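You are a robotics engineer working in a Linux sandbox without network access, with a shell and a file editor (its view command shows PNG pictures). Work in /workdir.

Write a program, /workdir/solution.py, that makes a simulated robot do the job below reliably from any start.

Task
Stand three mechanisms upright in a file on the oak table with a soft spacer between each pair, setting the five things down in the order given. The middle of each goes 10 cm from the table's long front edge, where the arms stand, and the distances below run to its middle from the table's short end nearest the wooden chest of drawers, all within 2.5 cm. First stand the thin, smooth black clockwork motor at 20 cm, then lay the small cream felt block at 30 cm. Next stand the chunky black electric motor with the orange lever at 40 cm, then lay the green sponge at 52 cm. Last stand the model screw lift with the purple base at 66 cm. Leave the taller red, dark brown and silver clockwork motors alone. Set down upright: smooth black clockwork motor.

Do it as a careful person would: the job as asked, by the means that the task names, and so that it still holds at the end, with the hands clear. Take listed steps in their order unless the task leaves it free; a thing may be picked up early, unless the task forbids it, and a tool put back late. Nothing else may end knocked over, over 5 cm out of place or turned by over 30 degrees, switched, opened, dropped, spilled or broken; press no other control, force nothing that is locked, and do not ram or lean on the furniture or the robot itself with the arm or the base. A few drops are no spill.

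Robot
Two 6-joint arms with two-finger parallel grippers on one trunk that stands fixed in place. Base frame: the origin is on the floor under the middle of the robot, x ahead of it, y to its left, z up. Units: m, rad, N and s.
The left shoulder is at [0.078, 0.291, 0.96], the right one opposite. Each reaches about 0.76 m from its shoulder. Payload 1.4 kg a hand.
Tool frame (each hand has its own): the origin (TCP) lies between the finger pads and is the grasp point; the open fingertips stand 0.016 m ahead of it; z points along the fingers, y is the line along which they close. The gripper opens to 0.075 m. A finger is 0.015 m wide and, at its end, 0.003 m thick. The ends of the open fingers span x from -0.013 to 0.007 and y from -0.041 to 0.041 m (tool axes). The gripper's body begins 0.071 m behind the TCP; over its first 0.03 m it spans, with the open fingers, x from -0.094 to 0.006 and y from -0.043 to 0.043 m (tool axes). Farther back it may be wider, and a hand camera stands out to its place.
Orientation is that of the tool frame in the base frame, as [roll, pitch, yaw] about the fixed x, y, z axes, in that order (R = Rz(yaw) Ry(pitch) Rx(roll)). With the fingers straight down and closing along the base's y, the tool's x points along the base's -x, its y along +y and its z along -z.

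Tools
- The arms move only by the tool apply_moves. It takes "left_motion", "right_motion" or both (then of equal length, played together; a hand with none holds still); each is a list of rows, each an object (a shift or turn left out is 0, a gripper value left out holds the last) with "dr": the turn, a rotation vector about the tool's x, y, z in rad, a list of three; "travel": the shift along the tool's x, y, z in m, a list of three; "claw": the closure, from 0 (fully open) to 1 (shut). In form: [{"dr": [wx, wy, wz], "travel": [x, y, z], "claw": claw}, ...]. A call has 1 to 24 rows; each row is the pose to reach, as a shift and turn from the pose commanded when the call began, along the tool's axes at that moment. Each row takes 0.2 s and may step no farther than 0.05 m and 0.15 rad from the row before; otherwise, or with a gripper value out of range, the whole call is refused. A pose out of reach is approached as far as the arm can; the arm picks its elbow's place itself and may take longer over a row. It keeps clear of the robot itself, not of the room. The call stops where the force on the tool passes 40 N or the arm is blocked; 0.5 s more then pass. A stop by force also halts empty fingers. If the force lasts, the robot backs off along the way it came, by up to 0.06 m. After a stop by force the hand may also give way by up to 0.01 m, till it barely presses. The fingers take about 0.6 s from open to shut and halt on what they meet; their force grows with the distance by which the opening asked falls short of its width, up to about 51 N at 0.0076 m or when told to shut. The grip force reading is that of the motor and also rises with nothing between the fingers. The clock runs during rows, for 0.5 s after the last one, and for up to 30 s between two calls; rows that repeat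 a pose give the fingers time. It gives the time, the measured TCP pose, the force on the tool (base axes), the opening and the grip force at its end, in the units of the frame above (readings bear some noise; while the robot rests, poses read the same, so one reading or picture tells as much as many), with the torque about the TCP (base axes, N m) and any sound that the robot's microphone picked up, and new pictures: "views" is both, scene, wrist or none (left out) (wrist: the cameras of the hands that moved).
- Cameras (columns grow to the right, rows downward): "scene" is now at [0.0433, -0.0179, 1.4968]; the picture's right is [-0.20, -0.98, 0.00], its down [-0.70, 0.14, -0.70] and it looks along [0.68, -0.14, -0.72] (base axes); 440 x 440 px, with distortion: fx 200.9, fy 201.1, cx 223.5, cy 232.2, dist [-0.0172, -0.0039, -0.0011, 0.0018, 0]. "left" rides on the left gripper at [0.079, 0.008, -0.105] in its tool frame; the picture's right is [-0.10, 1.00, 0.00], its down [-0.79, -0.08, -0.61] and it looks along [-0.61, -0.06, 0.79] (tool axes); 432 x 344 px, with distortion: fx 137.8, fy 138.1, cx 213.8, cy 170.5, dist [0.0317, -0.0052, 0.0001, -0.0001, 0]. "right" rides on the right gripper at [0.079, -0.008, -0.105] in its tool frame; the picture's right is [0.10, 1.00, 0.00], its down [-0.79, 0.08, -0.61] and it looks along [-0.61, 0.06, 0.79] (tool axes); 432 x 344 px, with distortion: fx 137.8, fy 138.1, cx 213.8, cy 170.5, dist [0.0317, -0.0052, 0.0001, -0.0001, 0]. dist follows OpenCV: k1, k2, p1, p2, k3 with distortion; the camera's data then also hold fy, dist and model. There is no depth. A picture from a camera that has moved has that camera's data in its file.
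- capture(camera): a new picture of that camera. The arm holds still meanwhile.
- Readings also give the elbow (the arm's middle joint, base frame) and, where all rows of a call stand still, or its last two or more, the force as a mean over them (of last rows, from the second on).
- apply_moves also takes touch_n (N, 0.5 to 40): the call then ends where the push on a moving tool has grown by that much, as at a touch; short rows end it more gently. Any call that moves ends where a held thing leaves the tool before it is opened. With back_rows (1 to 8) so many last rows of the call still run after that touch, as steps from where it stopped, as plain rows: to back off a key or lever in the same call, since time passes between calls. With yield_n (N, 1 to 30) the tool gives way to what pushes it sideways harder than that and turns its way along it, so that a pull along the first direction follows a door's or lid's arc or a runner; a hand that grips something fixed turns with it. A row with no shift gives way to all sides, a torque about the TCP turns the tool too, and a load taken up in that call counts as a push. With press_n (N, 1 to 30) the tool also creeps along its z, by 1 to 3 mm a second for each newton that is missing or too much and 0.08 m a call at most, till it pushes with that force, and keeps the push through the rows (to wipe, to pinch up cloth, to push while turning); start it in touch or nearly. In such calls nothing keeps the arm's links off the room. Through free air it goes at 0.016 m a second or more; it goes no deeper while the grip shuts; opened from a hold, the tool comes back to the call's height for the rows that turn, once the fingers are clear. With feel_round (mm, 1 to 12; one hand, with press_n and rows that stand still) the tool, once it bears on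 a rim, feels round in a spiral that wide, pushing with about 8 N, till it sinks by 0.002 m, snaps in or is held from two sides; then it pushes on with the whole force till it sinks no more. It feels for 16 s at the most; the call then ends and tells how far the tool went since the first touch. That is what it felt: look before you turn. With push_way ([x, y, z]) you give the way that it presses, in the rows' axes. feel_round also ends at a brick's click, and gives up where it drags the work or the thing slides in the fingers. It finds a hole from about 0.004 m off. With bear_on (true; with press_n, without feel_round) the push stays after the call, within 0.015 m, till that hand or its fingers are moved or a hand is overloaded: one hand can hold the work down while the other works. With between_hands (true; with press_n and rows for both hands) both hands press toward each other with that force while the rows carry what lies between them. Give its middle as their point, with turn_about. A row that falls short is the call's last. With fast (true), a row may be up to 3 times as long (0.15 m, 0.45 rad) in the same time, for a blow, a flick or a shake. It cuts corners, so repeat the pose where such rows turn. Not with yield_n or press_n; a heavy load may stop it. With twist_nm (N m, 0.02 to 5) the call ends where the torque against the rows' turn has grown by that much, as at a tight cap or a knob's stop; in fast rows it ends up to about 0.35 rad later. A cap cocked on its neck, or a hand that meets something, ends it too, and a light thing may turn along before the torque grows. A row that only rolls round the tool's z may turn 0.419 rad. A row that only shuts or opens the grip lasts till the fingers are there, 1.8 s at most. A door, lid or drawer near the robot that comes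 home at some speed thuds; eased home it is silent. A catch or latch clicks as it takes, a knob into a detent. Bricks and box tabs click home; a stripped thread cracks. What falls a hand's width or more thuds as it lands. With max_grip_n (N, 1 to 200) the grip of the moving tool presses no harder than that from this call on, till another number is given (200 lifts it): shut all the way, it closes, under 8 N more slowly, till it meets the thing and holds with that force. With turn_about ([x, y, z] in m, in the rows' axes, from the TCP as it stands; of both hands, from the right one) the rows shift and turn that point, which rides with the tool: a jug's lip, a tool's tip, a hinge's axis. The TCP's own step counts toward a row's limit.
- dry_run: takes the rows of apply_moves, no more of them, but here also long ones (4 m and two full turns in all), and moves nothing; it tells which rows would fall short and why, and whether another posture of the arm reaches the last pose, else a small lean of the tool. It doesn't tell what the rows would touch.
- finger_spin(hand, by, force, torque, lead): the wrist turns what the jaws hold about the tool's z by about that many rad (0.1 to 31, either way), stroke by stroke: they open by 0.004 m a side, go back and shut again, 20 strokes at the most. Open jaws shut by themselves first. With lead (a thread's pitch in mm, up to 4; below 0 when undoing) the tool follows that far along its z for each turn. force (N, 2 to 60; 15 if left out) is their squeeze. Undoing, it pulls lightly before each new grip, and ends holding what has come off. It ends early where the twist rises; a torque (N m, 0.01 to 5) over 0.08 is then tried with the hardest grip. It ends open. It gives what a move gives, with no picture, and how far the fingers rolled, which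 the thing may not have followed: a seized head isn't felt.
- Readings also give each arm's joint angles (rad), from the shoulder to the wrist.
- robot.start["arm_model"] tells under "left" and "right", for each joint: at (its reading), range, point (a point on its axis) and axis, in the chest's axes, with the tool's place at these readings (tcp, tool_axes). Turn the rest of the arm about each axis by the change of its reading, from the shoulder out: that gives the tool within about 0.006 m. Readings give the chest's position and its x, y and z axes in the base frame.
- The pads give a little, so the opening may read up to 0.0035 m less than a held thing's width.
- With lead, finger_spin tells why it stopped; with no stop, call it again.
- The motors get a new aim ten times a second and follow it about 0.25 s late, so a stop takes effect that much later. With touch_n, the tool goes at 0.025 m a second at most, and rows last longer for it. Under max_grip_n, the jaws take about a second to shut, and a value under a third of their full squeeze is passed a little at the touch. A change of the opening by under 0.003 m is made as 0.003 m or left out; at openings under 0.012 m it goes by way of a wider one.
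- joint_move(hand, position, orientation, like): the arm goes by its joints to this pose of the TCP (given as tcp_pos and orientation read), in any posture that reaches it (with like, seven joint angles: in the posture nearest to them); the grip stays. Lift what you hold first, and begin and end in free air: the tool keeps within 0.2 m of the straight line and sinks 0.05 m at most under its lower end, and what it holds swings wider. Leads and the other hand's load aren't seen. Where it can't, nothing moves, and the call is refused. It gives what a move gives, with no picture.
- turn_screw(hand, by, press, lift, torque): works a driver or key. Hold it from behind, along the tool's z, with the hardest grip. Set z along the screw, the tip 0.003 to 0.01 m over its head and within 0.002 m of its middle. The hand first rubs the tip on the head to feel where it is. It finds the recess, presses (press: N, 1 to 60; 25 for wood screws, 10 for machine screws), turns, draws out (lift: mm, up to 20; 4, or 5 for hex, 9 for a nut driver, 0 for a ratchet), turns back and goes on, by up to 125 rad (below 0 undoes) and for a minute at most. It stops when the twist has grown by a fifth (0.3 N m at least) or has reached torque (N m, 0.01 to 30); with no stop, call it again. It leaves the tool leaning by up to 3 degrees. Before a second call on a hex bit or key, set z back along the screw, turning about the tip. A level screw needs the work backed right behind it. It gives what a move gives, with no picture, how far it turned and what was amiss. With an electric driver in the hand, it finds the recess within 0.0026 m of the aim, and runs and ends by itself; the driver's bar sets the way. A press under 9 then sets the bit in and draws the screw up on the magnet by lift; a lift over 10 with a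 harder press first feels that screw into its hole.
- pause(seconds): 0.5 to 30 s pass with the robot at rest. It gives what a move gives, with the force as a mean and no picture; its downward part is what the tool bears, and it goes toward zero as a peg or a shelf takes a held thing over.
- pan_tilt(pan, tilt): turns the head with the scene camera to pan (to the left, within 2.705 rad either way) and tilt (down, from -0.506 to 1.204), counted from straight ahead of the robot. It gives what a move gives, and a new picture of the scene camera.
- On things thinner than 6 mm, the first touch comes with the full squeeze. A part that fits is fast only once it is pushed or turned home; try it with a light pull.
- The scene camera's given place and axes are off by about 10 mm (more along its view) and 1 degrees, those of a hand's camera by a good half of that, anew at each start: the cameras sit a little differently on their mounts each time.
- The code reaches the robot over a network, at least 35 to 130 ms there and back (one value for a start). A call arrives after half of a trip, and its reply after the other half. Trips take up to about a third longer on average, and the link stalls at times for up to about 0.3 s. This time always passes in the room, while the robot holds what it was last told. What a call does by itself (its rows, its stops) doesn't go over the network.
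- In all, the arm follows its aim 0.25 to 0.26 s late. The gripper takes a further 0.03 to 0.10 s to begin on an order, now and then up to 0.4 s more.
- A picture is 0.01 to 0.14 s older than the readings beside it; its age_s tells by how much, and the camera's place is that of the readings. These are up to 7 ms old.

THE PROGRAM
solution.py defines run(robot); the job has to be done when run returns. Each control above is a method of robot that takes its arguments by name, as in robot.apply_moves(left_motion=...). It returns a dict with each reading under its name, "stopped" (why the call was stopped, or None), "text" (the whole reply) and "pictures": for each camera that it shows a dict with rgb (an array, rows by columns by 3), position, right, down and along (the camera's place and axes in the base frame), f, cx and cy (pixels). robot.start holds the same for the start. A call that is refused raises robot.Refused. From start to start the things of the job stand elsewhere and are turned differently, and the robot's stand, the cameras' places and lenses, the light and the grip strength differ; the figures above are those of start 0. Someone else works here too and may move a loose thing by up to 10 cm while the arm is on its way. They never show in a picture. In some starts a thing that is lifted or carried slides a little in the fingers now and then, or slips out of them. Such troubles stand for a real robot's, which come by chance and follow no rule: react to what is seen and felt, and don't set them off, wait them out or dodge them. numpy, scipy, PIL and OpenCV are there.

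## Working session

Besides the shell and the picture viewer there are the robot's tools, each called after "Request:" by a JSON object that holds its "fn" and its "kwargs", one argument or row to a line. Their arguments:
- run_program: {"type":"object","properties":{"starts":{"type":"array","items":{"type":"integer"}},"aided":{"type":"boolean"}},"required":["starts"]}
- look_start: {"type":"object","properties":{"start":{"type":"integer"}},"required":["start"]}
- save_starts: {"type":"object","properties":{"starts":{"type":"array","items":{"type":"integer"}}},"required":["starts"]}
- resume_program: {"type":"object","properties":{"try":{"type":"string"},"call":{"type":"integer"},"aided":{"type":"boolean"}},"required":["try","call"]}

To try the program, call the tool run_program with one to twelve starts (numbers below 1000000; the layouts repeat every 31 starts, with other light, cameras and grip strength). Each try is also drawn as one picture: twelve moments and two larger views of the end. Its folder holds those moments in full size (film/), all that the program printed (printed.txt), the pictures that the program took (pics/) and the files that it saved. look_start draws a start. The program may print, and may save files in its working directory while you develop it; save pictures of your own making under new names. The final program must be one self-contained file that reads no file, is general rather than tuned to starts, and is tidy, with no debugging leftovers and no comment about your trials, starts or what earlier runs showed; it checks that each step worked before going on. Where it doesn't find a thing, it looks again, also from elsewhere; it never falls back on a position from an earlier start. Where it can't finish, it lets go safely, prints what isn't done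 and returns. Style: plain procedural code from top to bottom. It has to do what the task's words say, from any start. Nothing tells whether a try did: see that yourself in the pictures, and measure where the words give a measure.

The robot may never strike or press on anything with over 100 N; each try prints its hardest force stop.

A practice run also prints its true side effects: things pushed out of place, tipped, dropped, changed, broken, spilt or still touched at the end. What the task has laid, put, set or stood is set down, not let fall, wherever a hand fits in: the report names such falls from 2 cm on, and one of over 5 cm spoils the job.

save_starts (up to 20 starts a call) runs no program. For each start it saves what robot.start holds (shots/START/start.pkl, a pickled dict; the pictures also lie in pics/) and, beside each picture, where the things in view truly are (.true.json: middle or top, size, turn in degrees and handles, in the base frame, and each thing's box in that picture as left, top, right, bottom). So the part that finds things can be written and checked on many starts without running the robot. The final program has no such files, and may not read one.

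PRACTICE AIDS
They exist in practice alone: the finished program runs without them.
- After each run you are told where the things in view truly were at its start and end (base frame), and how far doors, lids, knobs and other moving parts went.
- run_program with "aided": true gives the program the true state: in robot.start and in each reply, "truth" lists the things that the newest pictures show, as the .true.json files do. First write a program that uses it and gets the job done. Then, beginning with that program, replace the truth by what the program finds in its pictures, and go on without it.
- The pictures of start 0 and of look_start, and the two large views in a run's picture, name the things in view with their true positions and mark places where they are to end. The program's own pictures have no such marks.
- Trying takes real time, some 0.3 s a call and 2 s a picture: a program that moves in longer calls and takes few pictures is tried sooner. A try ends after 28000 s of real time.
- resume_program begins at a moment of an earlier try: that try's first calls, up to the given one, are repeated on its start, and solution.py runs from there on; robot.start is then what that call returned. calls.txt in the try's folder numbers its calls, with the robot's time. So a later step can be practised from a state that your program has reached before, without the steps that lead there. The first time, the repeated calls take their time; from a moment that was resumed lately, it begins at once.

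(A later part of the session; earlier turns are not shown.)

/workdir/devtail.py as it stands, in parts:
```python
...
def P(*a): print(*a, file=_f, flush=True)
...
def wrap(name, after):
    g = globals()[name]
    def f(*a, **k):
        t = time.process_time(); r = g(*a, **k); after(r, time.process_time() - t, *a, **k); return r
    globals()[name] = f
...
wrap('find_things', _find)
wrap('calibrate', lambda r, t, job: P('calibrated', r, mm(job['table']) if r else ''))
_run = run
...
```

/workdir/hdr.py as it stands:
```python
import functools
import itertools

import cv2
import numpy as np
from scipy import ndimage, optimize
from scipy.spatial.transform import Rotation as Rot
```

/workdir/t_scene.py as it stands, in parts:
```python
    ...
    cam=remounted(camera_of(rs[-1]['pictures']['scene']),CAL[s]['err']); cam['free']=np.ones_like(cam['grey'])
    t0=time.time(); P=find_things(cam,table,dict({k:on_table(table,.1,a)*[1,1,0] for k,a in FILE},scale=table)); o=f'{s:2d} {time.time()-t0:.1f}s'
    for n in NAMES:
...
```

```bash
cd /workdir && cat parts/c_find.py parts/d_plan.py; cat rep.py; cat build.py
```

```text
# ---------------------------------------------------------------- finding the things

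def placed(parts, pose):
    """Points of a thing's own frame in the base frame, with the thing standing at pose (x, y, yaw)."""
    return np.asarray(parts) @ turn_z(pose[2]).T + [pose[0], pose[1], TABLE_Z]


def shape_of(name, key="shape"):
    return np.array([box(*b) for b in THINGS[name][key]])


def likeness(cam, table, colour):
    """Per pixel, from -1 to 1, how much it looks like the colour rather than like the table."""
    depth, along = np.meshgrid(np.linspace(0.02, 0.55, 40), np.linspace(0.02, 1.0, 60))
    uv = project(cam, on_table(table, depth, along))
    uv = uv[sample(cam["free"], uv) > 0.5]
    tones = np.stack([sample(cam["rgb"][..., i], uv) for i in range(3)], -1).reshape(-1, 3)
    top = np.percentile(tones, 60, axis=0) if len(tones) > 20 else np.array([230.0, 180.0, 110.0])
    r, g, b = cv2.split(cam["rgb"] + 4)
    level = r / max(top[0], 1.85 * top[2])
    magenta = (r + b) / (2 * g)
    if colour == "green":
        tests = [(0.86 - magenta) / 0.06, (g / r - 0.93) / 0.06, (level - 0.08) / 0.04]
    elif colour == "purple":
        tests = [(magenta - 1.08) / 0.06, (b / g - 0.68) / 0.08, (b / r - 0.36) / 0.08, (level - 0.1) / 0.06]
    elif colour == "black":
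        limit = 0.57
        if cam["p"][2] < TABLE_Z + 0.4:       # a hand's camera sees the hand's shadow, which is dark but orange
            limit = np.clip(0.54 + 0.6 * (b / r * top[0] / top[2] - 1), 0.36, limit)
        tests = [np.maximum((limit - level) / 0.13, np.minimum((b / g - 0.81) / 0.06, (0.82 - r / top[0]) / 0.1)),
                 np.maximum(0.3 + (0.53 - level) / 0.35, (b / g - 0.62) / 0.2).clip(0.2)]
    else:
        size = 2 * int(cam["f"][0] * 0.06 / max(cam["p"][2] - TABLE_Z, 0.1)) + 1
        around = np.maximum(cv2.medianBlur(cam["rgb"][..., 2].astype(np.uint8), size) + 4.0, 0.85 * top[2])
        felt = np.minimum(1.25 * top[2] + 0.5 * around, 259)
        around = np.minimum(around, felt - 24)
        lit = np.minimum((b - (around + felt) / 2) / (felt - around) * 4, (b / g - 0.73) / 0.05)
        shaded = np.min([(b / r - top[2] / top[0] - 0.19) / 0.07, (level - 0.25) / 0.06, (1 - r / top[0]) / 0.05], axis=0)
        tests = [np.maximum(lit, shaded), (0.1 - np.abs(magenta - 0.97)) / 0.04]
    return np.clip(np.min(tests, axis=0), -1, 1).astype(np.float32)


def fit_thing(cam, like, name, guess, spread, trust=0.001):
    """The pose near the guess at which the thing's outline covers the most of its colour.

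    Also returns how well it matches there (up to 1) and how much of the outline is in sight."""
    shape, holes = shape_of(name), shape_of(name, "holes")
    uv = project(cam, placed(shape, guess)).reshape(-1, 2)
    extent = min(np.ptp(uv, axis=0).max(), 300)
    limit = cam["grey"].shape[::-1]
    low = np.clip(uv.min(axis=0) - 0.6 * extent, 0, limit).astype(int)
    high = np.clip(uv.max(axis=0) + 0.6 * extent, 0, limit).astype(int)
    if (high - low).min() < 8:
        return np.array(guess, float), 0.0, 0.0
    window, zoom = (*low, *high), int(np.clip(160 // extent, 1, 5))
    crop = cv2.resize(like[low[1]:high[1], low[0]:high[0]], None, fx=zoom, fy=zoom, interpolation=cv2.INTER_LINEAR)

    def outline(pose):
        mask = silhouette(cam, placed(shape, pose), window, zoom)
        return mask & ~silhouette(cam, placed(holes, pose), window, zoom) if len(holes) else mask

    def cost(v):
        mask = outline(guess + v * spread)
        return -cv2.mean(crop, mask)[0] * cv2.countNonZero(mask) + trust * area * (v @ v)

    v, area = np.zeros(3), cv2.countNonZero(outline(guess))
    for size in (1.0, -0.5, 0.25):
        v = optimize.minimize(cost, v, method="Nelder-Mead", options=dict(
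            initial_simplex=v + size * np.vstack([np.zeros(3), np.eye(3)]), xatol=0.03, fatol=np.inf)).x
    pose = guess + v * spread
    whole = silhouette(cam, placed(shape, pose), window, zoom)
    gap, width = (np.ones((2 * int(n * zoom) + 1,) * 2, np.uint8) for n in (1, 1.5 + 0.08 * extent))
    ring = cv2.dilate(whole, width) > cv2.dilate(whole, gap)
    inside = crop[outline(pose) > 0]
    match = inside.sum() / max(np.count_nonzero(inside), 1) - np.maximum(crop[ring], 0).sum() / max(ring.sum(), 1)
    if THINGS[name]["colour"] == "cream":     # glare is as bright as felt, but has no shaded side
        grey = cv2.resize(cam["grey"][low[1]:high[1], low[0]:high[0]], None, fx=zoom, fy=zoom)
        side = silhouette(cam, placed(shape_of(name, "solid"), pose), window, zoom) > whole
        if side.sum() > 0.1 * whole.sum() > 0:
            match *= np.clip((0.95 - np.percentile(grey[side], 35) / np.median(grey[whole > 0])) / 0.12, 0, 1)
    return pose, match, np.count_nonzero(inside) / max(inside.size, 1)


def candidates(cam, like, name, table, expected, pull, count):
    """The best places for a thing on the part of the table within reach, as (merit, match, pose)."""
    depth, along = np.meshgrid(np.arange(0.03, 0.56, 0.008), np.arange(0.03, 1.0, 0.008))
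    places = on_table(table, depth.ravel(), along.ravel())
    corners = shape_of(name).reshape(-1, 3)
    spans = zip(corners.min(axis=0), corners.max(axis=0), (7, 5, 2))
    points = box(*(np.linspace(low, high, 2 * n + 1)[1::2] for low, high, n in spans))
    score = sample(like, project(cam, places[:, None] + points @ turn_z(table[2]).T)).mean(axis=1)
    score -= 0.6 * pull * np.linalg.norm(places[:, :2] - expected[:2], axis=1)
    found = []
    for _ in range(count):
        place = places[score.argmax(), :2]
        score[np.linalg.norm(places[:, :2] - place, axis=1) < 0.055] = -np.inf
        fits = [fit_thing(cam, like, name, np.r_[place, table[2] + yaw], np.array([0.008, 0.008, 0.2]))
                for yaw in np.radians([0, 45, -45, 90])]
        pose, match, shown = max(fits, key=lambda fit: fit[1])
        pose[2] = (pose[2] - expected[2] + np.pi / 2) % np.pi - np.pi / 2 + expected[2] if name != "screw lift" else pose[2]
        if name.endswith("motor"):     # its ends look alike from afar: it is taken to face the way it did
            pose, match, shown = fit_thing(cam, like, name, pose, np.array([0.008, 0.004, 0.05]))
        match *= min(1.0, shown / 0.7)
        found.append((match - pull * np.linalg.norm(pose[:2] - expected[:2]), match, pose))
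    return sorted(found, key=lambda entry: -entry[0])


def covered(cam, name, pose):
    """1 where a thing shows in the picture."""
    return cv2.dilate(silhouette(cam, placed(shape_of(name, "solid"), pose)), np.ones((3, 3), np.uint8))


def find_things(cam, table, expected, pull):
    """The poses of the things that a picture shows. Of look-alikes, the one nearer the expected place wins."""
    top = [on_table(table, d, a) for d in np.linspace(0, 0.7, 8) for a in np.linspace(0, 1.2, 13)]
    free = cam["free"] * silhouette(cam, [top])
    poses = {}
    for names, count in ((["screw lift"], 2), (["scale"], 1), (["sponge"], 2),
                         (["clockwork motor", "electric motor"], 3), (["felt block"], 6)):
        like = likeness(cam, table, THINGS[names[0]]["colour"]) * free
        options = itertools.product(*(candidates(cam, like, name, table, expected[name], pull, count) for name in names))
        apart = [o for o in options if len(o) == 1 or np.linalg.norm(o[0][2][:2] - o[1][2][:2]) > 0.04]
        for name, (_, match, pose) in zip(names, max(apart, key=lambda o: sum(e[0] for e in o), default=())):
            DBG[name] = match
            if match > 0.28:
                poses[name] = pose
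                free = free * (1 - covered(cam, name, pose))
    return poses
# ---------------------------------------------------------------- planning

def tool_axes(yaw, tilt):
    """The tool's axes with the fingers pointing down, tilted forward, and the hand turned about the vertical."""
    return Rot.from_euler("ZY", [yaw, -tilt]).as_matrix() @ np.diag([-1.0, 1.0, -1.0])


def hand_pose(stance):
    """The tool's pose for a stance: the pads' x, y and z, the hand's yaw and its tilt."""
    R = tool_axes(stance[3], stance[4])
    return stance[:3] - R @ PAD, R


def as_read(job, hand, stance):
    """What the hand's readings say when it truly is in this stance."""
    p, R = hand_pose(stance)
    error = job["error"][hand]
    return p - error[:3], Rot.from_rotvec(-error[3:]).as_matrix() @ R


def strain(job, hand, stance):
    """0 where the arm reaches the stance with ease, up to 1 near the limits of its joints, inf beyond."""
    arm = job["arms"][hand]
    p, R = as_read(job, hand, stance)
    p = p - job["chest"]
    points, axes, zero = (np.array(arm[key], float) for key in ("point", "axis", "at"))
    low, high = np.array(arm["range"]).T
    q = np.array([np.arctan2(p[1] - points[0, 1], p[0] - points[0, 0]), 0.5, 0, 1.5, 0.6, 1.57, 0])
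    for _ in range(20):
        turn, shift, joints = np.eye(3), np.zeros(3), []
        for point, axis, angle in zip(points, axes, q - zero):
            joints.append((turn @ point + shift, turn @ axis))
            own = cv2.Rodrigues(axis * angle)[0]
            shift, turn = shift + turn @ (point - own @ point), turn @ own
        tcp = turn @ arm["tcp"] + shift
        miss = np.r_[p - tcp, 0.3 * cv2.Rodrigues(R @ arm["tool_axes"] @ turn.T)[0].ravel()]
        if np.linalg.norm(miss) < 0.001:
            spare = np.minimum(q - low, high - q)[high > low].min()
            worst = max(0.0, (0.2 - spare) / 0.17, (0.85 - q[3]) / 0.45)
            return worst if worst < 1 else np.inf
        centres, ways = np.array(joints).transpose(1, 0, 2)
        slope = np.vstack([np.cross(ways, tcp - centres).T, 0.3 * ways.T]) * (high > low)
        step = slope.T @ np.linalg.solve(slope @ slope.T + 1e-4 * np.eye(6), miss)
        q = np.clip(q + step * min(1, 0.5 / np.abs(step).max()), low, high)
    return np.inf


def surface(parts):
    """Points on the faces of convex parts with eight corners each."""
    points = []
    for corners in np.reshape(parts, (-1, 2, 2, 2, 3)):
        lengths = [np.linalg.norm(np.diff(corners, axis=i), axis=-1).max() for i in range(3)]
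        grid = box(*(np.linspace(0, 1, int(length / (0.005 + 0.15 * min(lengths))) + 2) for length in lengths))
        grid = grid[((grid == 0) | (grid == 1)).any(axis=1)]
        points.append(np.einsum("ia,ib,ic,abcd->id", *(np.c_[1 - w, w] for w in grid.T), corners, optimize=True))
    return np.vstack(points)


@functools.cache
def hand_surface(opening):
    return surface(hand_parts(opening))


@functools.cache
def thing_surface(name):
    return surface(shape_of(name, "solid"))


@functools.cache
def bounds(name):
    """The lower and upper corners of a thing's solid boxes, and how far they reach out and up."""
    low, high = np.array(THINGS[name]["solid"]).transpose(2, 0, 1)
    return low, high, np.hypot(*np.maximum(-low, high).max(axis=0)[:2]), high[:, 2].max()


def clearance(points, poses):
    """The least distance, up to 0.02, from points to the things at these poses; negative inside one."""
    least = 0.02
    x, y, z = points.T
    for name, pose in poses.items():
        low, high, radius, top = bounds(name)
        margin = max(least, 0)
        near = (z < TABLE_Z + top + margin) & ((x - pose[0]) ** 2 + (y - pose[1]) ** 2 < (radius + margin) ** 2)
        if near.any():
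            local = ((points[near] - [pose[0], pose[1], TABLE_Z]) @ turn_z(pose[2])).T
            out = np.maximum(low[..., None] - local, local - high[..., None])
            least = min(least, (np.linalg.norm(np.maximum(out, 0), axis=1) + np.minimum(out.max(axis=1), 0)).min())
    return least


def hand_room(stances, opening, poses):
    """The clearance of the hand in these stances from the things, and of its camera from the table."""
    room, points = np.inf, hand_surface(round(opening, 3))
    for p, R in map(hand_pose, stances):
        moved = points @ R.T + p
        room = min(room, clearance(moved, poses), moved[points[:, 2] < -0.08, 2].min() - TABLE_Z)
    return room


def stance_at(grip, pose):
    """The stance of a hand that has this grip on a thing standing at the pose."""
    return np.r_[placed(grip["pad"], pose), (pose[2] + grip["turn"] + np.pi) % (2 * np.pi) - np.pi, grip["tilt"]]


def stood_off(name, stance, share=1.0):
    """The stance from which the hand comes in: from above, or for the lift from in front of its frame."""
    if name == "screw lift":
        return stance + share * np.r_[turn_z(stance[3]) @ [-0.06, 0, 0.012], 0, LIFT_VIEW_TILT - stance[4]]
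    height = max(b[2][1] for b in THINGS[name]["solid"])
    return stance + share * np.array([0, 0, 2 * (height - THINGS[name]["tips"] + 0.01), 0, 0])


def overhead(hand, stance):
    """A stance above this one, in easy reach, at the height at which the hand travels over everything."""
    shoulder = np.array([SHOULDER[0], HANDS[hand] * SHOULDER[1]])
    out = stance[:2] - shoulder
    return np.r_[shoulder + out * min(1, 0.48 / np.linalg.norm(out)), TRAVEL_Z, stance[3], min(stance[4], np.radians(45))]


def risen(stance):
    return stance + [0, 0, 0.04, 0, 0]


def way_in(name, stance):
    """The stances by which the hand comes to this one."""
    way = [stood_off(name, stance, share) for share in (1, 0.55, 0.25, 0)]
    return [risen(way[0])] + way


def arm_cost(job, hand, name, stance, opening, poses):
    """The cost of the arm's strain at a stance, and of its way there from overhead."""
    off = stood_off(name, stance)
    top = overhead(hand, off)
    cost = 0.0
    for place in (stance, risen(stance), risen(off), top):
        cost = max(cost, 6 * strain(job, hand, place))
        if cost == np.inf:
            return cost
    return cost + lack(hand_room(np.linspace(risen(off), top, 5)[:-1], opening, poses))


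def lack(room):
    """The cost of having only so much clearance."""
    return 1000 * max(0.014 - room, 0) + 3000 * max(0.005 - room, 0)


def grips_for(name, pose, others):
    """The ways of taking a thing, as (cost, grip), the cheapest first."""
    thing, options = THINGS[name], []
    for (x, y, turn, width), tilt in itertools.product(thing["grips"], np.radians(thing["tilts"])):
        height = thing["tips"] + 0.011 * np.sin(tilt) + 0.012 * np.cos(tilt)
        grip = dict(pad=np.array([x, y, height]), turn=np.radians(turn), tilt=tilt, width=width)
        stance = stance_at(grip, pose)
        if abs(stance[3]) > np.radians(110):
            continue
        skew = abs((turn + 45) % 90 - 45)
        cost = (0.2 * skew + 150 * abs(x - thing["grips"][0][0]) + 1.5 * abs(stance[3]) + 60 * width
                + 2 * abs(tilt - np.radians(max(25, thing["tilts"][0]))))
        for gap in (0.007,) if name == "screw lift" else (0.014, 0.0075):
            opening = min(width + 2 * gap, 0.075)
            room = hand_room(way_in(name, stance), opening, others)
            own = hand_room(way_in(name, stance)[2:], opening, {name: pose})
            options.append((cost + lack(room) + lack(own + 0.008) + 300 * (0.014 - gap), dict(grip, opening=opening)))
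            if room > 0.014 or opening == width + 0.015:
                break
    return sorted(options, key=lambda option: option[0])


def load_room(name, grip, pose, height, others):
    """The clearance of a thing that is carried at this height, and of the hand that holds it."""
    stance = stance_at(grip, pose) + [0, 0, height, 0, 0]
    return min(clearance(placed(thing_surface(name), pose) + [0, 0, height], others),
               hand_room([stance], grip["width"], others))


def landing(job, hand, name, grip, goal, others):
    """The best pose to set the thing down in, near the goal and square to the table, as (cost, pose)."""
    options = []
    for yaw, dx, dy in itertools.product((0, 12, -12, 25, -25, 40, -40), (0, 0.009, -0.009), (0, 0.009, -0.009)):
        square = np.round(grip["turn"] / (np.pi / 2)) * np.pi / 2
        pose = np.r_[goal[:2] + [dx, dy], job["table"][2] + np.radians(yaw) - square]
        options.append((0.15 * abs(yaw) + 400 * np.hypot(dx, dy), pose))
    best = (np.inf, None)
    for cost, pose in sorted(options, key=lambda option: option[0]):
        if cost >= best[0]:
            break
        stance = stance_at(grip, pose)
        cost += lack(min(hand_room(way_in(name, stance), grip["opening"], others),
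                         load_room(name, grip, pose, 0, others) + 0.006))
        if cost < best[0]:
            cost += arm_cost(job, hand, name, stance, grip["opening"], dict(others, **{name: pose}))
            best = min(best, (cost, pose), key=lambda option: option[0])
    return best


def bends(table, hand, start, end):
    """Ways from one pose to another, as the poses at which they bend. A hand turned inward reaches farther across."""
    ways = [[], [(end[0], start[1])], [(start[0] - 0.03, start[1])], [(start[0], end[1])], [(start[0] + 0.03, end[1])]]
    for x in table[0] + np.array([0.21, 0.26, 0.31]):
        ways += [[(x, end[1])], [(x, start[1]), (x, end[1])]]
    yaws = [end[2], end[2] - 0.5 * HANDS[hand]] + [start[2]] * int(abs(end[2] - start[2]) > 0.25)
    return [[np.r_[corner, yaw] for corner in way] for way in ways for yaw in yaws]


def route(job, hand, name, grip, start, end, others, budget):
    """The lowest clear way to carry a thing, beside the others rather than over them, as (cost, height, stops)."""
    end = np.r_[end[:2], start[2] + stance_at(grip, end)[3] - stance_at(grip, start)[3]]
    tightest = min(load_room(name, grip, pose, CARRY_HEIGHTS[0], others) for pose in (start, end))
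    options = []
    for way in bends(job["table"], hand, start, end):
        if all(strain(job, hand, risen(stance_at(grip, pose))) < 1 for pose in way):
            legs = list(zip([start] + way, way + [end]))
            lengths = [np.linalg.norm((b - a)[:2]) + 0.1 * abs(b[2] - a[2]) for a, b in legs]
            poses = np.vstack([np.linspace(a, b, int(length / 0.015) + 2) for (a, b), length in zip(legs, lengths)])
            options += [(120 * (height - CARRY_HEIGHTS[0]) + 8 * (height > 0.045) + 0.5 * len(way) + 5 * sum(lengths),
                         height, way + [end], poses) for height in CARRY_HEIGHTS]
    best = (budget, None, None)
    for cost, height, stops, poses in sorted(options, key=lambda option: option[0]):
        if cost >= best[0]:
            break
        extra = 0.0
        for pose in np.vstack([poses[i::5] for i in (2, 0, 4, 1, 3)]):
            room = load_room(name, grip, pose, height, others)
            over = height > CARRY_HEIGHTS[0] and clearance(placed(thing_surface(name), pose), others) < -0.002
            extra = max(extra, lack(room) - lack(tightest) + 5 * over if room > min(0, tightest - 0.001) else np.inf)
            if cost + extra >= best[0]:
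                break
        else:
            best = (cost + extra, height, stops)
    return best


def plan_transfer(job, name, goal):
    """The best hand, grip and way to bring a thing to the goal, or None."""
    pose = job["poses"][name]
    others = {other: p for other, p in job["poses"].items() if other != name}
    best, tried = dict(cost=60), 0
    for grip_cost, grip in grips_for(name, pose, others):
        if grip_cost >= best["cost"] or tried > (25 if "hand" in best else 80):
            break
        for hand in sorted(HANDS, key=lambda h: -HANDS[h] * pose[1]):
            cost = grip_cost + arm_cost(job, hand, name, stance_at(grip, pose), grip["opening"], job["poses"])
            if cost < best["cost"]:
                tried += 1
                extra, end = landing(job, hand, name, grip, goal, others)
                cost += extra
            if cost < best["cost"]:
                extra, height, stops = route(job, hand, name, grip, pose, end, others, best["cost"] - cost)
                if stops:
                    best = dict(cost=cost + extra, hand=hand, grip=grip, height=height, stops=stops)
    return best if "hand" in best else None


def goal_of(job, name):
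    return on_table(job["table"], FILE_DEPTH, dict(FILE)[name])[:2]


def plan_room(job, name):
    """A thing that is in the way of this one and a plan to put it aside, or None. Later things are tried first."""
    def easy(poses):
        plan = plan_transfer(dict(job, poses=poses), name, goal_of(job, name))
        return plan is not None and plan["cost"] < CRAMPED

    spots = on_table(job["table"], *np.meshgrid(np.arange(0.1, 0.37, 0.04), np.arange(0.1, 0.85, 0.04))).reshape(-1, 3)
    for other, _ in FILE[::-1]:
        rest = {key: pose for key, pose in job["poses"].items() if key != other}
        if other == name or not easy(rest):
            continue
        taken = [rest[name][:2]] + [goal_of(job, key) for key, _ in FILE if key != other]
        tried = 0
        for spot in sorted(spots, key=lambda s: np.linalg.norm(s[:2] - job["poses"][other][:2])):
            pose = np.r_[spot[:2], job["table"][2]]
            if (np.linalg.norm(taken - pose[:2], axis=1).min() < bounds(other)[2] + 0.07
                    or clearance(placed(thing_surface(other), pose), rest) < 0.02):
                continue
            tried += 1
            if tried > 12:
                break
            plan = plan_transfer(job, other, pose) if easy({**rest, other: pose}) else None
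            if plan and plan["cost"] < CRAMPED:
                return other, plan
    return None
# rep.py runprefix [pattern] : short log
import sys,glob,re
for d in sorted(glob.glob(f'runs/{sys.argv[1]}*')):
    print('##',d)
    for l in open(d+'/out.txt'):
        if re.search(sys.argv[2] if len(sys.argv)>2 else r'^plan|FAIL|LOST|False|STOP|REFUS|TEXT|NOMOUNT|Error|line \d',l): print(l.rstrip()[:170])
import glob,sys,re
s=open('hdr.py').read()+''.join(('\n\n' if i else '')+open(f).read() for i,f in enumerate(sorted(glob.glob('parts/*.py'))))
if 'final' in sys.argv: s=re.sub(r'(?m)^ *DBG\[.*\n','',s)
else: s+=open('devtail.py').read()+(open(sys.argv[1]).read() if len(sys.argv)>1 else '')
open('solution.py','w').write(s); compile(s,'solution.py','exec'); print(len(s.split('\n')),'lines')
```

```bash
cd /workdir && sed -i 's/for k,a in FILE},scale=table))/for k,a in FILE},scale=table),.5)/' t_scene.py && python - <<'E'
s=open('devtail.py').read()
s=s.replace("wrap('calibrate',","wrap('plan_room', lambda r, t, job, name: P('ROOM', name, r and r[0], f'{t:.0f}s'))\nwrap('calibrate',")
open('devtail.py','w').write(s)
E
python build.py && cp solution.py sol_014.py
```

```text
1120 lines
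```

Request:
{"fn": "run_program", "kwargs": {
  "starts": [5,7,8,11,12,14]
}}

```text
start 5: the program ran to its end; ended at 287 s after 185 calls; force stops 0; side effects: none; picture: runs/014_start5/film.png
truly, at the start (base frame, m): smooth black clockwork motor middle [0.51, -0.083, 0.798], turned 0.0 degrees; table front top [0.41, 0.65, 0.76], turned -90.0 degrees; hard felt polishing block middle [0.53, 0.05, 0.771], turned 0.0 degrees; electric motor middle [0.51, 0.122, 0.792], turned 0.0 degrees; sponge middle [0.56, -0.023, 0.776]; model screw lift middle [0.627, 0.275, 0.831], turned -90.0 degrees; electric motor shaft middle [0.482, 0.109, 0.792], turned to 0.0 degrees (shut 0.0, open 360.0); smooth black clockwork motor drive shaft middle [0.529, -0.084, 0.83], turned to 0.0 degrees (shut 0.0, open 360.0); lift screw crank middle [0.664, 0.261, 0.878], turned to -0.0 degrees (shut 0.0, open 2160.0); lift platform middle [0.64, 0.275, 0.781], slid to -0.0 (shut 0.0, open 0.049)
truly, at the end (base frame, m): smooth black clockwork motor middle [0.381, -0.153, 0.798], turned 0.0 degrees; table front top [0.41, 0.65, 0.76], turned -90.0 degrees; hard felt polishing block middle [0.385, -0.05, 0.771], turned -92.0 degrees; electric motor middle [0.385, 0.052, 0.792], turned 0.0 degrees; sponge middle [0.385, 0.163, 0.776]; model screw lift middle [0.379, 0.31, 0.831], turned -90.0 degrees; lift screw crank middle [0.416, 0.296, 0.878], turned to -0.0 degrees (shut 0.0, open 2160.0); lift platform middle [0.392, 0.31, 0.781], slid to -0.0 (shut 0.0, open 0.049)
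truly, parts that move: electric motor shaft turns from 0 (shut) to 360 (open) degrees: 0 at the start, 0 to 0 on the way, 0 at the end; smooth black clockwork motor drive shaft turns from 0 (shut) to 360 (open) degrees: 0 at the start, 0 to 0 on the way, 0 at the end; lift screw crank turns from 0 (shut) to 2160 (open) degrees: -0 at the start, -0 to -0 on the way, -0 at the end; lift platform slides from 0 (shut) to 49 (open) mm: -0 at the start, -0 to -0 on the way, -0 at the end; kitchen scale tare button slides from 0 (shut) to 2 (open) mm: -0 at the start, -0 to -0 on the way, -0 at the end; electric motor reversing lever turns from 0 (shut) to 28 (open) degrees: 0 at the start, 0 to 0 on the way, 0 at the end; nickel motor reversing lever turns from 0 (shut) to 24 (open) degrees: -0 at the start, -0 to -0 on the way, -0 at the end
All five things are in their places.

start 7: the program ran to its end; ended at 343 s after 221 calls; force stops 0; side effects: none; picture: runs/014_start7/film.png
truly, at the start (base frame, m): smooth black clockwork motor middle [0.546, -0.209, 0.798], turned 1.0 degrees; table front top [0.46, 0.6, 0.76], turned -90.0 degrees; hard felt polishing block middle [0.474, -0.021, 0.771], turned 81.0 degrees; electric motor middle [0.545, 0.149, 0.792], turned 0.0 degrees; sponge middle [0.566, -0.144, 0.776]; model screw lift middle [0.675, 0.362, 0.831], turned -90.0 degrees; electric motor shaft middle [0.517, 0.136, 0.792], turned to 0.0 degrees (shut 0.0, open 360.0); smooth black clockwork motor drive shaft middle [0.565, -0.21, 0.83], turned to 0.0 degrees (shut 0.0, open 360.0)
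truly, at the end (base frame, m): smooth black clockwork motor middle [0.425, -0.2, 0.798], turned 0.0 degrees; table front top [0.46, 0.6, 0.76], turned -90.0 degrees; hard felt polishing block middle [0.437, -0.098, 0.771], turned 90.0 degrees; electric motor middle [0.426, 0.006, 0.792], turned -1.0 degrees; sponge middle [0.432, 0.121, 0.776]; model screw lift middle [0.428, 0.263, 0.831], turned -92.0 degrees
truly, parts that move: electric motor shaft turns from 0 (shut) to 360 (open) degrees: 0 at the start, 0 to 0 on the way, -0 at the end; smooth black clockwork motor drive shaft turns from 0 (shut) to 360 (open) degrees: 0 at the start, 0 to 0 on the way, 0 at the end; lift screw crank turns from 0 (shut) to 2160 (open) degrees: -0 at the start, -0 to 0.2 on the way, 0.1 at the end; lift platform slides from 0 (shut) to 49 (open) mm: -0 at the start, -0 to -0 on the way, 0 at the end; kitchen scale tare button slides from 0 (shut) to 2 (open) mm: -0 at the start, -0 to -0 on the way, -0 at the end; electric motor reversing lever turns from 0 (shut) to 28 (open) degrees: 0 at the start, 0 to 0 on the way, 0 at the end; outer terminal nut turns from 0 (shut) to 360 (open) degrees: -0 at the start, -0 to -0 on the way, 0 at the end; smooth black motor brake lever turns from 0 (shut) to -22 (open) degrees: 0 at the start, 0 to 0 on the way, 0 at the end
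All five things are in their places.

start 8: the program ran to its end; ended at 335 s after 223 calls; force stops 0; side effects: none; picture: runs/014_start8/film.png
truly, at the start (base frame, m): smooth black clockwork motor middle [0.418, -0.141, 0.798], turned 0.0 degrees; table front top [0.41, 0.6, 0.76], turned -90.0 degrees; hard felt polishing block middle [0.411, 0.028, 0.771], turned 178.0 degrees; electric motor middle [0.42, 0.137, 0.792], turned 0.0 degrees; sponge middle [0.518, -0.079, 0.776]; model screw lift middle [0.655, 0.317, 0.831], turned -90.0 degrees; smooth black clockwork motor drive shaft middle [0.437, -0.141, 0.83], turned to 0.0 degrees (shut 0.0, open 360.0); lift screw crank middle [0.692, 0.303, 0.878], turned to -0.0 degrees (shut 0.0, open 2160.0); lift platform middle [0.668, 0.317, 0.781], slid to -0.0 (shut 0.0, open 0.049)
truly, at the end (base frame, m): smooth black clockwork motor middle [0.377, -0.202, 0.798], turned 1.0 degrees; table front top [0.41, 0.6, 0.76], turned -90.0 degrees; hard felt polishing block middle [0.382, -0.1, 0.771], turned 89.0 degrees; electric motor middle [0.372, -0.002, 0.792], turned 0.0 degrees; sponge middle [0.38, 0.124, 0.776]; model screw lift middle [0.381, 0.258, 0.831], turned -90.0 degrees
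truly, parts that move: smooth black clockwork motor drive shaft turns from 0 (shut) to 360 (open) degrees: 0 at the start, 0 to 0 on the way, -0 at the end; lift screw crank turns from 0 (shut) to 2160 (open) degrees: -0 at the start, -0 to -0 on the way, -0 at the end; lift platform slides from 0 (shut) to 49 (open) mm: -0 at the start, -0 to -0 on the way, -0 at the end; electric motor shaft turns from 0 (shut) to 360 (open) degrees: 0 at the start, 0 to 0 on the way, -0 at the end; kitchen scale tare button slides from 0 (shut) to 2 (open) mm: -0 at the start, -0 to -0 on the way, -0 at the end; electric motor reversing lever turns from 0 (shut) to 28 (open) degrees: 0 at the start, 0 to 0 on the way, 0 at the end; smooth black motor brake lever turns from 0 (shut) to -22 (open) degrees: 0 at the start, 0 to 0 on the way, 0 at the end; outer terminal nut turns from 0 (shut) to 360 (open) degrees: -0 at the start, -0 to -0 on the way, -0 at the end
All five things are in their places.

start 11: the program ran to its end; ended at 282 s after 177 calls; force stops 0; side effects: none; picture: runs/014_start11/film.png
truly, at the start (base frame, m): smooth black clockwork motor middle [0.52, -0.164, 0.798], turned 0.0 degrees; table front top [0.46, 0.6, 0.76], turned -90.0 degrees; hard felt polishing block middle [0.546, -0.05, 0.771], turned -79.0 degrees; electric motor middle [0.527, 0.1, 0.792], turned 0.0 degrees; sponge middle [0.649, -0.108, 0.776]; model screw lift middle [0.691, 0.26, 0.831], turned -90.0 degrees
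truly, at the end (base frame, m): smooth black clockwork motor middle [0.431, -0.202, 0.798], turned 0.0 degrees; table front top [0.46, 0.6, 0.76], turned -90.0 degrees; hard felt polishing block middle [0.435, -0.102, 0.771], turned -90.0 degrees; electric motor middle [0.424, 0.0, 0.792], turned 0.0 degrees; sponge middle [0.436, 0.119, 0.776]; model screw lift middle [0.43, 0.259, 0.831], turned -90.0 degrees
truly, parts that move: lift screw crank turns from 0 (shut) to 2160 (open) degrees: -0 at the start, -0 to -0 on the way, -0 at the end; lift platform slides from 0 (shut) to 49 (open) mm: -0 at the start, -0 to -0 on the way, -0 at the end; smooth black clockwork motor drive shaft turns from 0 (shut) to 360 (open) degrees: 0 at the start, 0 to 0 on the way, 0 at the end; kitchen scale tare button slides from 0 (shut) to 2 (open) mm: -0 at the start, -0 to -0 on the way, -0 at the end; electric motor shaft turns from 0 (shut) to 360 (open) degrees: 0 at the start, 0 to 0 on the way, 0 at the end; electric motor reversing lever turns from 0 (shut) to 28 (open) degrees: 0 at the start, 0 to 0 on the way, 0 at the end; speed knob turns from 0 (shut) to 270 (open) degrees: 0 at the start, 0 to 0 on the way, 0 at the end; nickel motor reversing lever turns from 0 (shut) to 24 (open) degrees: -0 at the start, -0 to -0 on the way, -0 at the end
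All five things are in their places.

start 12: the program ran to its end; ended at 371 s after 216 calls; force stops 0; side effects: none; picture: runs/014_start12/film.png
truly, at the start (base frame, m): smooth black clockwork motor middle [0.499, -0.124, 0.798], turned 0.0 degrees; table front top [0.46, 0.6, 0.76], turned -90.0 degrees; hard felt polishing block middle [0.577, 0.024, 0.771], turned -16.0 degrees; electric motor middle [0.55, 0.102, 0.792], turned 0.0 degrees; sponge middle [0.614, -0.102, 0.776]; model screw lift middle [0.547, 0.249, 0.831], turned -90.0 degrees; lift screw crank middle [0.584, 0.235, 0.878], turned to -0.0 degrees (shut 0.0, open 2160.0); lift platform middle [0.56, 0.249, 0.781], slid to -0.0 (shut 0.0, open 0.049); smooth black clockwork motor drive shaft middle [0.518, -0.125, 0.83], turned to 0.0 degrees (shut 0.0, open 360.0)
truly, at the end (base frame, m): smooth black clockwork motor middle [0.427, -0.201, 0.798], turned 0.0 degrees; table front top [0.46, 0.6, 0.76], turned -90.0 degrees; hard felt polishing block middle [0.434, -0.106, 0.771], turned -84.0 degrees; electric motor middle [0.428, 0.002, 0.792], turned 0.0 degrees; sponge middle [0.437, 0.116, 0.776]; model screw lift middle [0.431, 0.258, 0.831], turned -90.0 degrees
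truly, parts that move: lift screw crank turns from 0 (shut) to 2160 (open) degrees: -0 at the start, -0 to -0 on the way, -0 at the end; lift platform slides from 0 (shut) to 49 (open) mm: -0 at the start, -0 to -0 on the way, -0 at the end; smooth black clockwork motor drive shaft turns from 0 (shut) to 360 (open) degrees: 0 at the start, 0 to 0 on the way, -0 at the end; kitchen scale tare button slides from 0 (shut) to 2 (open) mm: -0 at the start, -0 to -0 on the way, -0 at the end; electric motor shaft turns from 0 (shut) to 360 (open) degrees: 0 at the start, 0 to 0 on the way, -0 at the end; electric motor reversing lever turns from 0 (shut) to 28 (open) degrees: 0 at the start, 0 to 0 on the way, 0 at the end; outer terminal nut turns from 0 (shut) to 360 (open) degrees: -0 at the start, -0 to -0 on the way, -0 at the end; speed knob turns from 0 (shut) to 270 (open) degrees: 0 at the start, 0 to 0 on the way, 0 at the end
All five things are in their places.

start 14: the program ran to its end; ended at 285 s after 185 calls; force stops 0; side effects: none; picture: runs/014_start14/film.png
truly, at the start (base frame, m): smooth black clockwork motor middle [0.505, -0.098, 0.798], turned 0.0 degrees; table front top [0.46, 0.65, 0.76], turned -90.0 degrees; hard felt polishing block middle [0.573, 0.093, 0.771], turned -174.0 degrees; electric motor middle [0.539, 0.185, 0.792], turned 0.0 degrees; sponge middle [0.675, 0.008, 0.776]; model screw lift middle [0.717, 0.323, 0.831], turned -90.0 degrees; electric motor shaft middle [0.511, 0.172, 0.792], turned to 0.0 degrees (shut 0.0, open 360.0); smooth black clockwork motor drive shaft middle [0.524, -0.098, 0.83], turned to 0.0 degrees (shut 0.0, open 360.0)
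truly, at the end (base frame, m): smooth black clockwork motor middle [0.426, -0.15, 0.798], turned 0.0 degrees; table front top [0.46, 0.65, 0.76], turned -90.0 degrees; hard felt polishing block middle [0.431, -0.053, 0.771], turned 180.0 degrees; electric motor middle [0.42, 0.048, 0.792], turned 0.0 degrees; sponge middle [0.445, 0.165, 0.776]; model screw lift middle [0.431, 0.306, 0.831], turned -91.0 degrees
truly, parts that move: electric motor shaft turns from 0 (shut) to 360 (open) degrees: 0 at the start, 0 to 0 on the way, 0 at the end; smooth black clockwork motor drive shaft turns from 0 (shut) to 360 (open) degrees: 0 at the start, 0 to 0 on the way, 0 at the end; lift screw crank turns from 0 (shut) to 2160 (open) degrees: -0 at the start, -0 to -0 on the way, -0 at the end; lift platform slides from 0 (shut) to 49 (open) mm: -0 at the start, -0 to -0 on the way, -0 at the end; kitchen scale tare button slides from 0 (shut) to 2 (open) mm: -0 at the start, -0 to -0 on the way, -0 at the end; electric motor reversing lever turns from 0 (shut) to 28 (open) degrees: 0 at the start, 0 to 0 on the way, 0 at the end; nickel motor reversing lever turns from 0 (shut) to 24 (open) degrees: -0 at the start, -0 to -0 on the way, -0 at the end; nickel clockwork motor winding square turns from 0 (shut) to -360 (open) degrees: 0 at the start, 0 to 0 on the way, 0 at the end
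All five things are in their places.
```

```bash
cd /workdir && python rep.py 014 '^plan|FAIL|LOST|False|STOP|REFUS|TEXT|NOMOUNT|ROOM|Error|line \d'; ls runs/014_start7
```

```text
## runs/014_start11
plan clockwork motor 0s cost 2 right pad[-12 0 60] turn/tilt[0.0 25.0] open49 h12 stops [('[100 200]', 0)]
plan felt block 0s cost 5 right pad[0 0 21] turn/tilt[90.0 30.0] open75 h12 stops [('[100 300]', -90)]
plan electric motor 0s cost 3 left pad[-19 0 58] turn/tilt[0.0 35.0] open65 h12 stops [('[100 400]', 0)]
plan sponge 3s cost 13 right pad[-12 0 26] turn/tilt[0.0 40.0] open75 h42 stops [('[210 520]', 29), ('[100 520]', 0)]
plan screw lift 0s cost 7 left pad[38 30 70] turn/tilt[0.0 68.0] open33 h12 stops [('[100 660]', 0)]
## runs/014_start12
plan clockwork motor 0s cost 2 right pad[-12 0 60] turn/tilt[0.0 25.0] open49 h12 stops [('[100 200]', 0)]
plan felt block 0s cost 8 right pad[0 0 21] turn/tilt[90.0 50.0] open75 h12 stops [('[100 300]', -90)]
plan electric motor 0s cost 3 left pad[-19 0 58] turn/tilt[0.0 30.0] open65 h12 stops [('[100 400]', 0)]
plan sponge 2s cost 9 right pad[0 0 26] turn/tilt[0.0 35.0] open75 h28 stops [('[210 520]', 29), ('[100 520]', 0)]
  REFUSED joint_move it found no way there; nothing moved
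plan screw lift 0s cost 6 left pad[38 -30 70] turn/tilt[0.0 68.0] open33 h12 stops [('[100 660]', 0)]
## runs/014_start14
plan clockwork motor 0s cost 2 right pad[-12 0 60] turn/tilt[0.0 25.0] open49 h12 stops [('[100 200]', 0)]
plan felt block 0s cost 4 left pad[0 0 21] turn/tilt[0.0 40.0] open68 h12 stops [('[100 300]', 0)]
plan electric motor 0s cost 3 left pad[-19 0 58] turn/tilt[0.0 25.0] open65 h12 stops [('[100 400]', 0)]
plan sponge 2s cost 24 left pad[-25 0 26] turn/tilt[-12.0 50.0] open75 h12 stops [('[373 520]', 0), ('[100 520]', 0)]
plan screw lift 0s cost 7 left pad[38 30 70] turn/tilt[0.0 68.0] open33 h12 stops [('[100 660]', 0)]
## runs/014_start5
plan clockwork motor 0s cost 2 right pad[-12 0 60] turn/tilt[0.0 30.0] open49 h12 stops [('[100 200]', 0)]
plan felt block 1s cost 23 right pad[0 0 21] turn/tilt[90.0 45.0] open75 h42 stops [('[100 399]', 3), ('[100 300]', -90)]
plan electric motor 0s cost 3 left pad[-19 0 58] turn/tilt[0.0 25.0] open65 h12 stops [('[100 400]', 0)]
plan sponge 3s cost 10 right pad[0 0 26] turn/tilt[0.0 35.0] open75 h28 stops [('[210 520]', 41), ('[100 520]', 12)]
plan screw lift 0s cost 7 left pad[38 30 70] turn/tilt[0.0 68.0] open33 h12 stops [('[100 660]', 0)]
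## runs/014_start7
plan clockwork motor 0s cost 2 right pad[-12 0 60] turn/tilt[0.0 30.0] open49 h12 stops [('[100 200]', 0)]
plan felt block 1s cost 5 left pad[0 0 21] turn/tilt[-90.0 35.0] open75 h12 stops [('[100 300]', 90)]
  refit felt block d[23 -4][0.1] match -0.00 shown 1.00 LOST
 take c52 felt block False held None pad[0 0 21]
plan felt block 1s cost 6 left pad[0 0 21] turn/tilt[-90.0 40.0] open75 h12 stops [('[100 300]', 90)]
plan electric motor 0s cost 3 left pad[-19 0 58] turn/tilt[0.0 30.0] open65 h12 stops [('[100 400]', 0)]
  STOPPED 113 stopped in row 8 (left hand): the held thing left the tool; the commanded pose is now the measured one
   s113 [410 -0 825] miss[81 80 22] trim[15 -3 28][-0.8 -4.6 0.2] rot[-0.6 -3.9 -0.0] F[0 0 0] w0.0 FAIL
 carry c113 False w 0.0
plan electric motor 0s cost 3 left pad[-19 0 58] turn/tilt[0.0 25.0] open65 h12 stops [('[100 400]', 0)]
plan sponge 3s cost 11 right pad[0 0 26] turn/tilt[0.0 40.0] open75 h42 stops [('[210 520]', 29), ('[100 520]', 0)]
plan screw lift 0s cost 7 left pad[38 30 70] turn/tilt[0.0 68.0] open33 h12 stops [('[100 660]', 0)]
## runs/014_start8
plan clockwork motor 0s cost 2 right pad[-12 0 60] turn/tilt[0.0 25.0] open49 h12 stops [('[100 200]', 0)]
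plan felt block 1s cost 3 right pad[0 0 21] turn/tilt[0.0 35.0] open68 h12 stops [('[100 300]', 0)]
  refit felt block d[34 27][0.8] match 0.08 shown 1.00 LOST
 take c56 felt block False held None pad[0 0 21]
plan felt block 0s cost 8 right pad[0 0 21] turn/tilt[90.0 40.0] open75 h12 stops [('[100 300]', -90)]
plan felt block 0s cost 4 right pad[0 0 21] turn/tilt[90.0 25.0] open75 h12 stops [('[100 300]', -90)]
plan electric motor 0s cost 3 left pad[-19 0 58] turn/tilt[0.0 25.0] open65 h12 stops [('[100 400]', 0)]
plan sponge 2s cost 10 right pad[0 0 26] turn/tilt[0.0 35.0] open75 h28 stops [('[210 520]', 12), ('[100 520]', 12)]
plan screw lift 0s cost 7 left pad[38 30 70] turn/tilt[0.0 68.0] open33 h12 stops [('[100 660]', 0)]
calls.txt
film
film.png
log.pkl
out.txt
pics
printed.txt
scenes.pkl
solution.py
```

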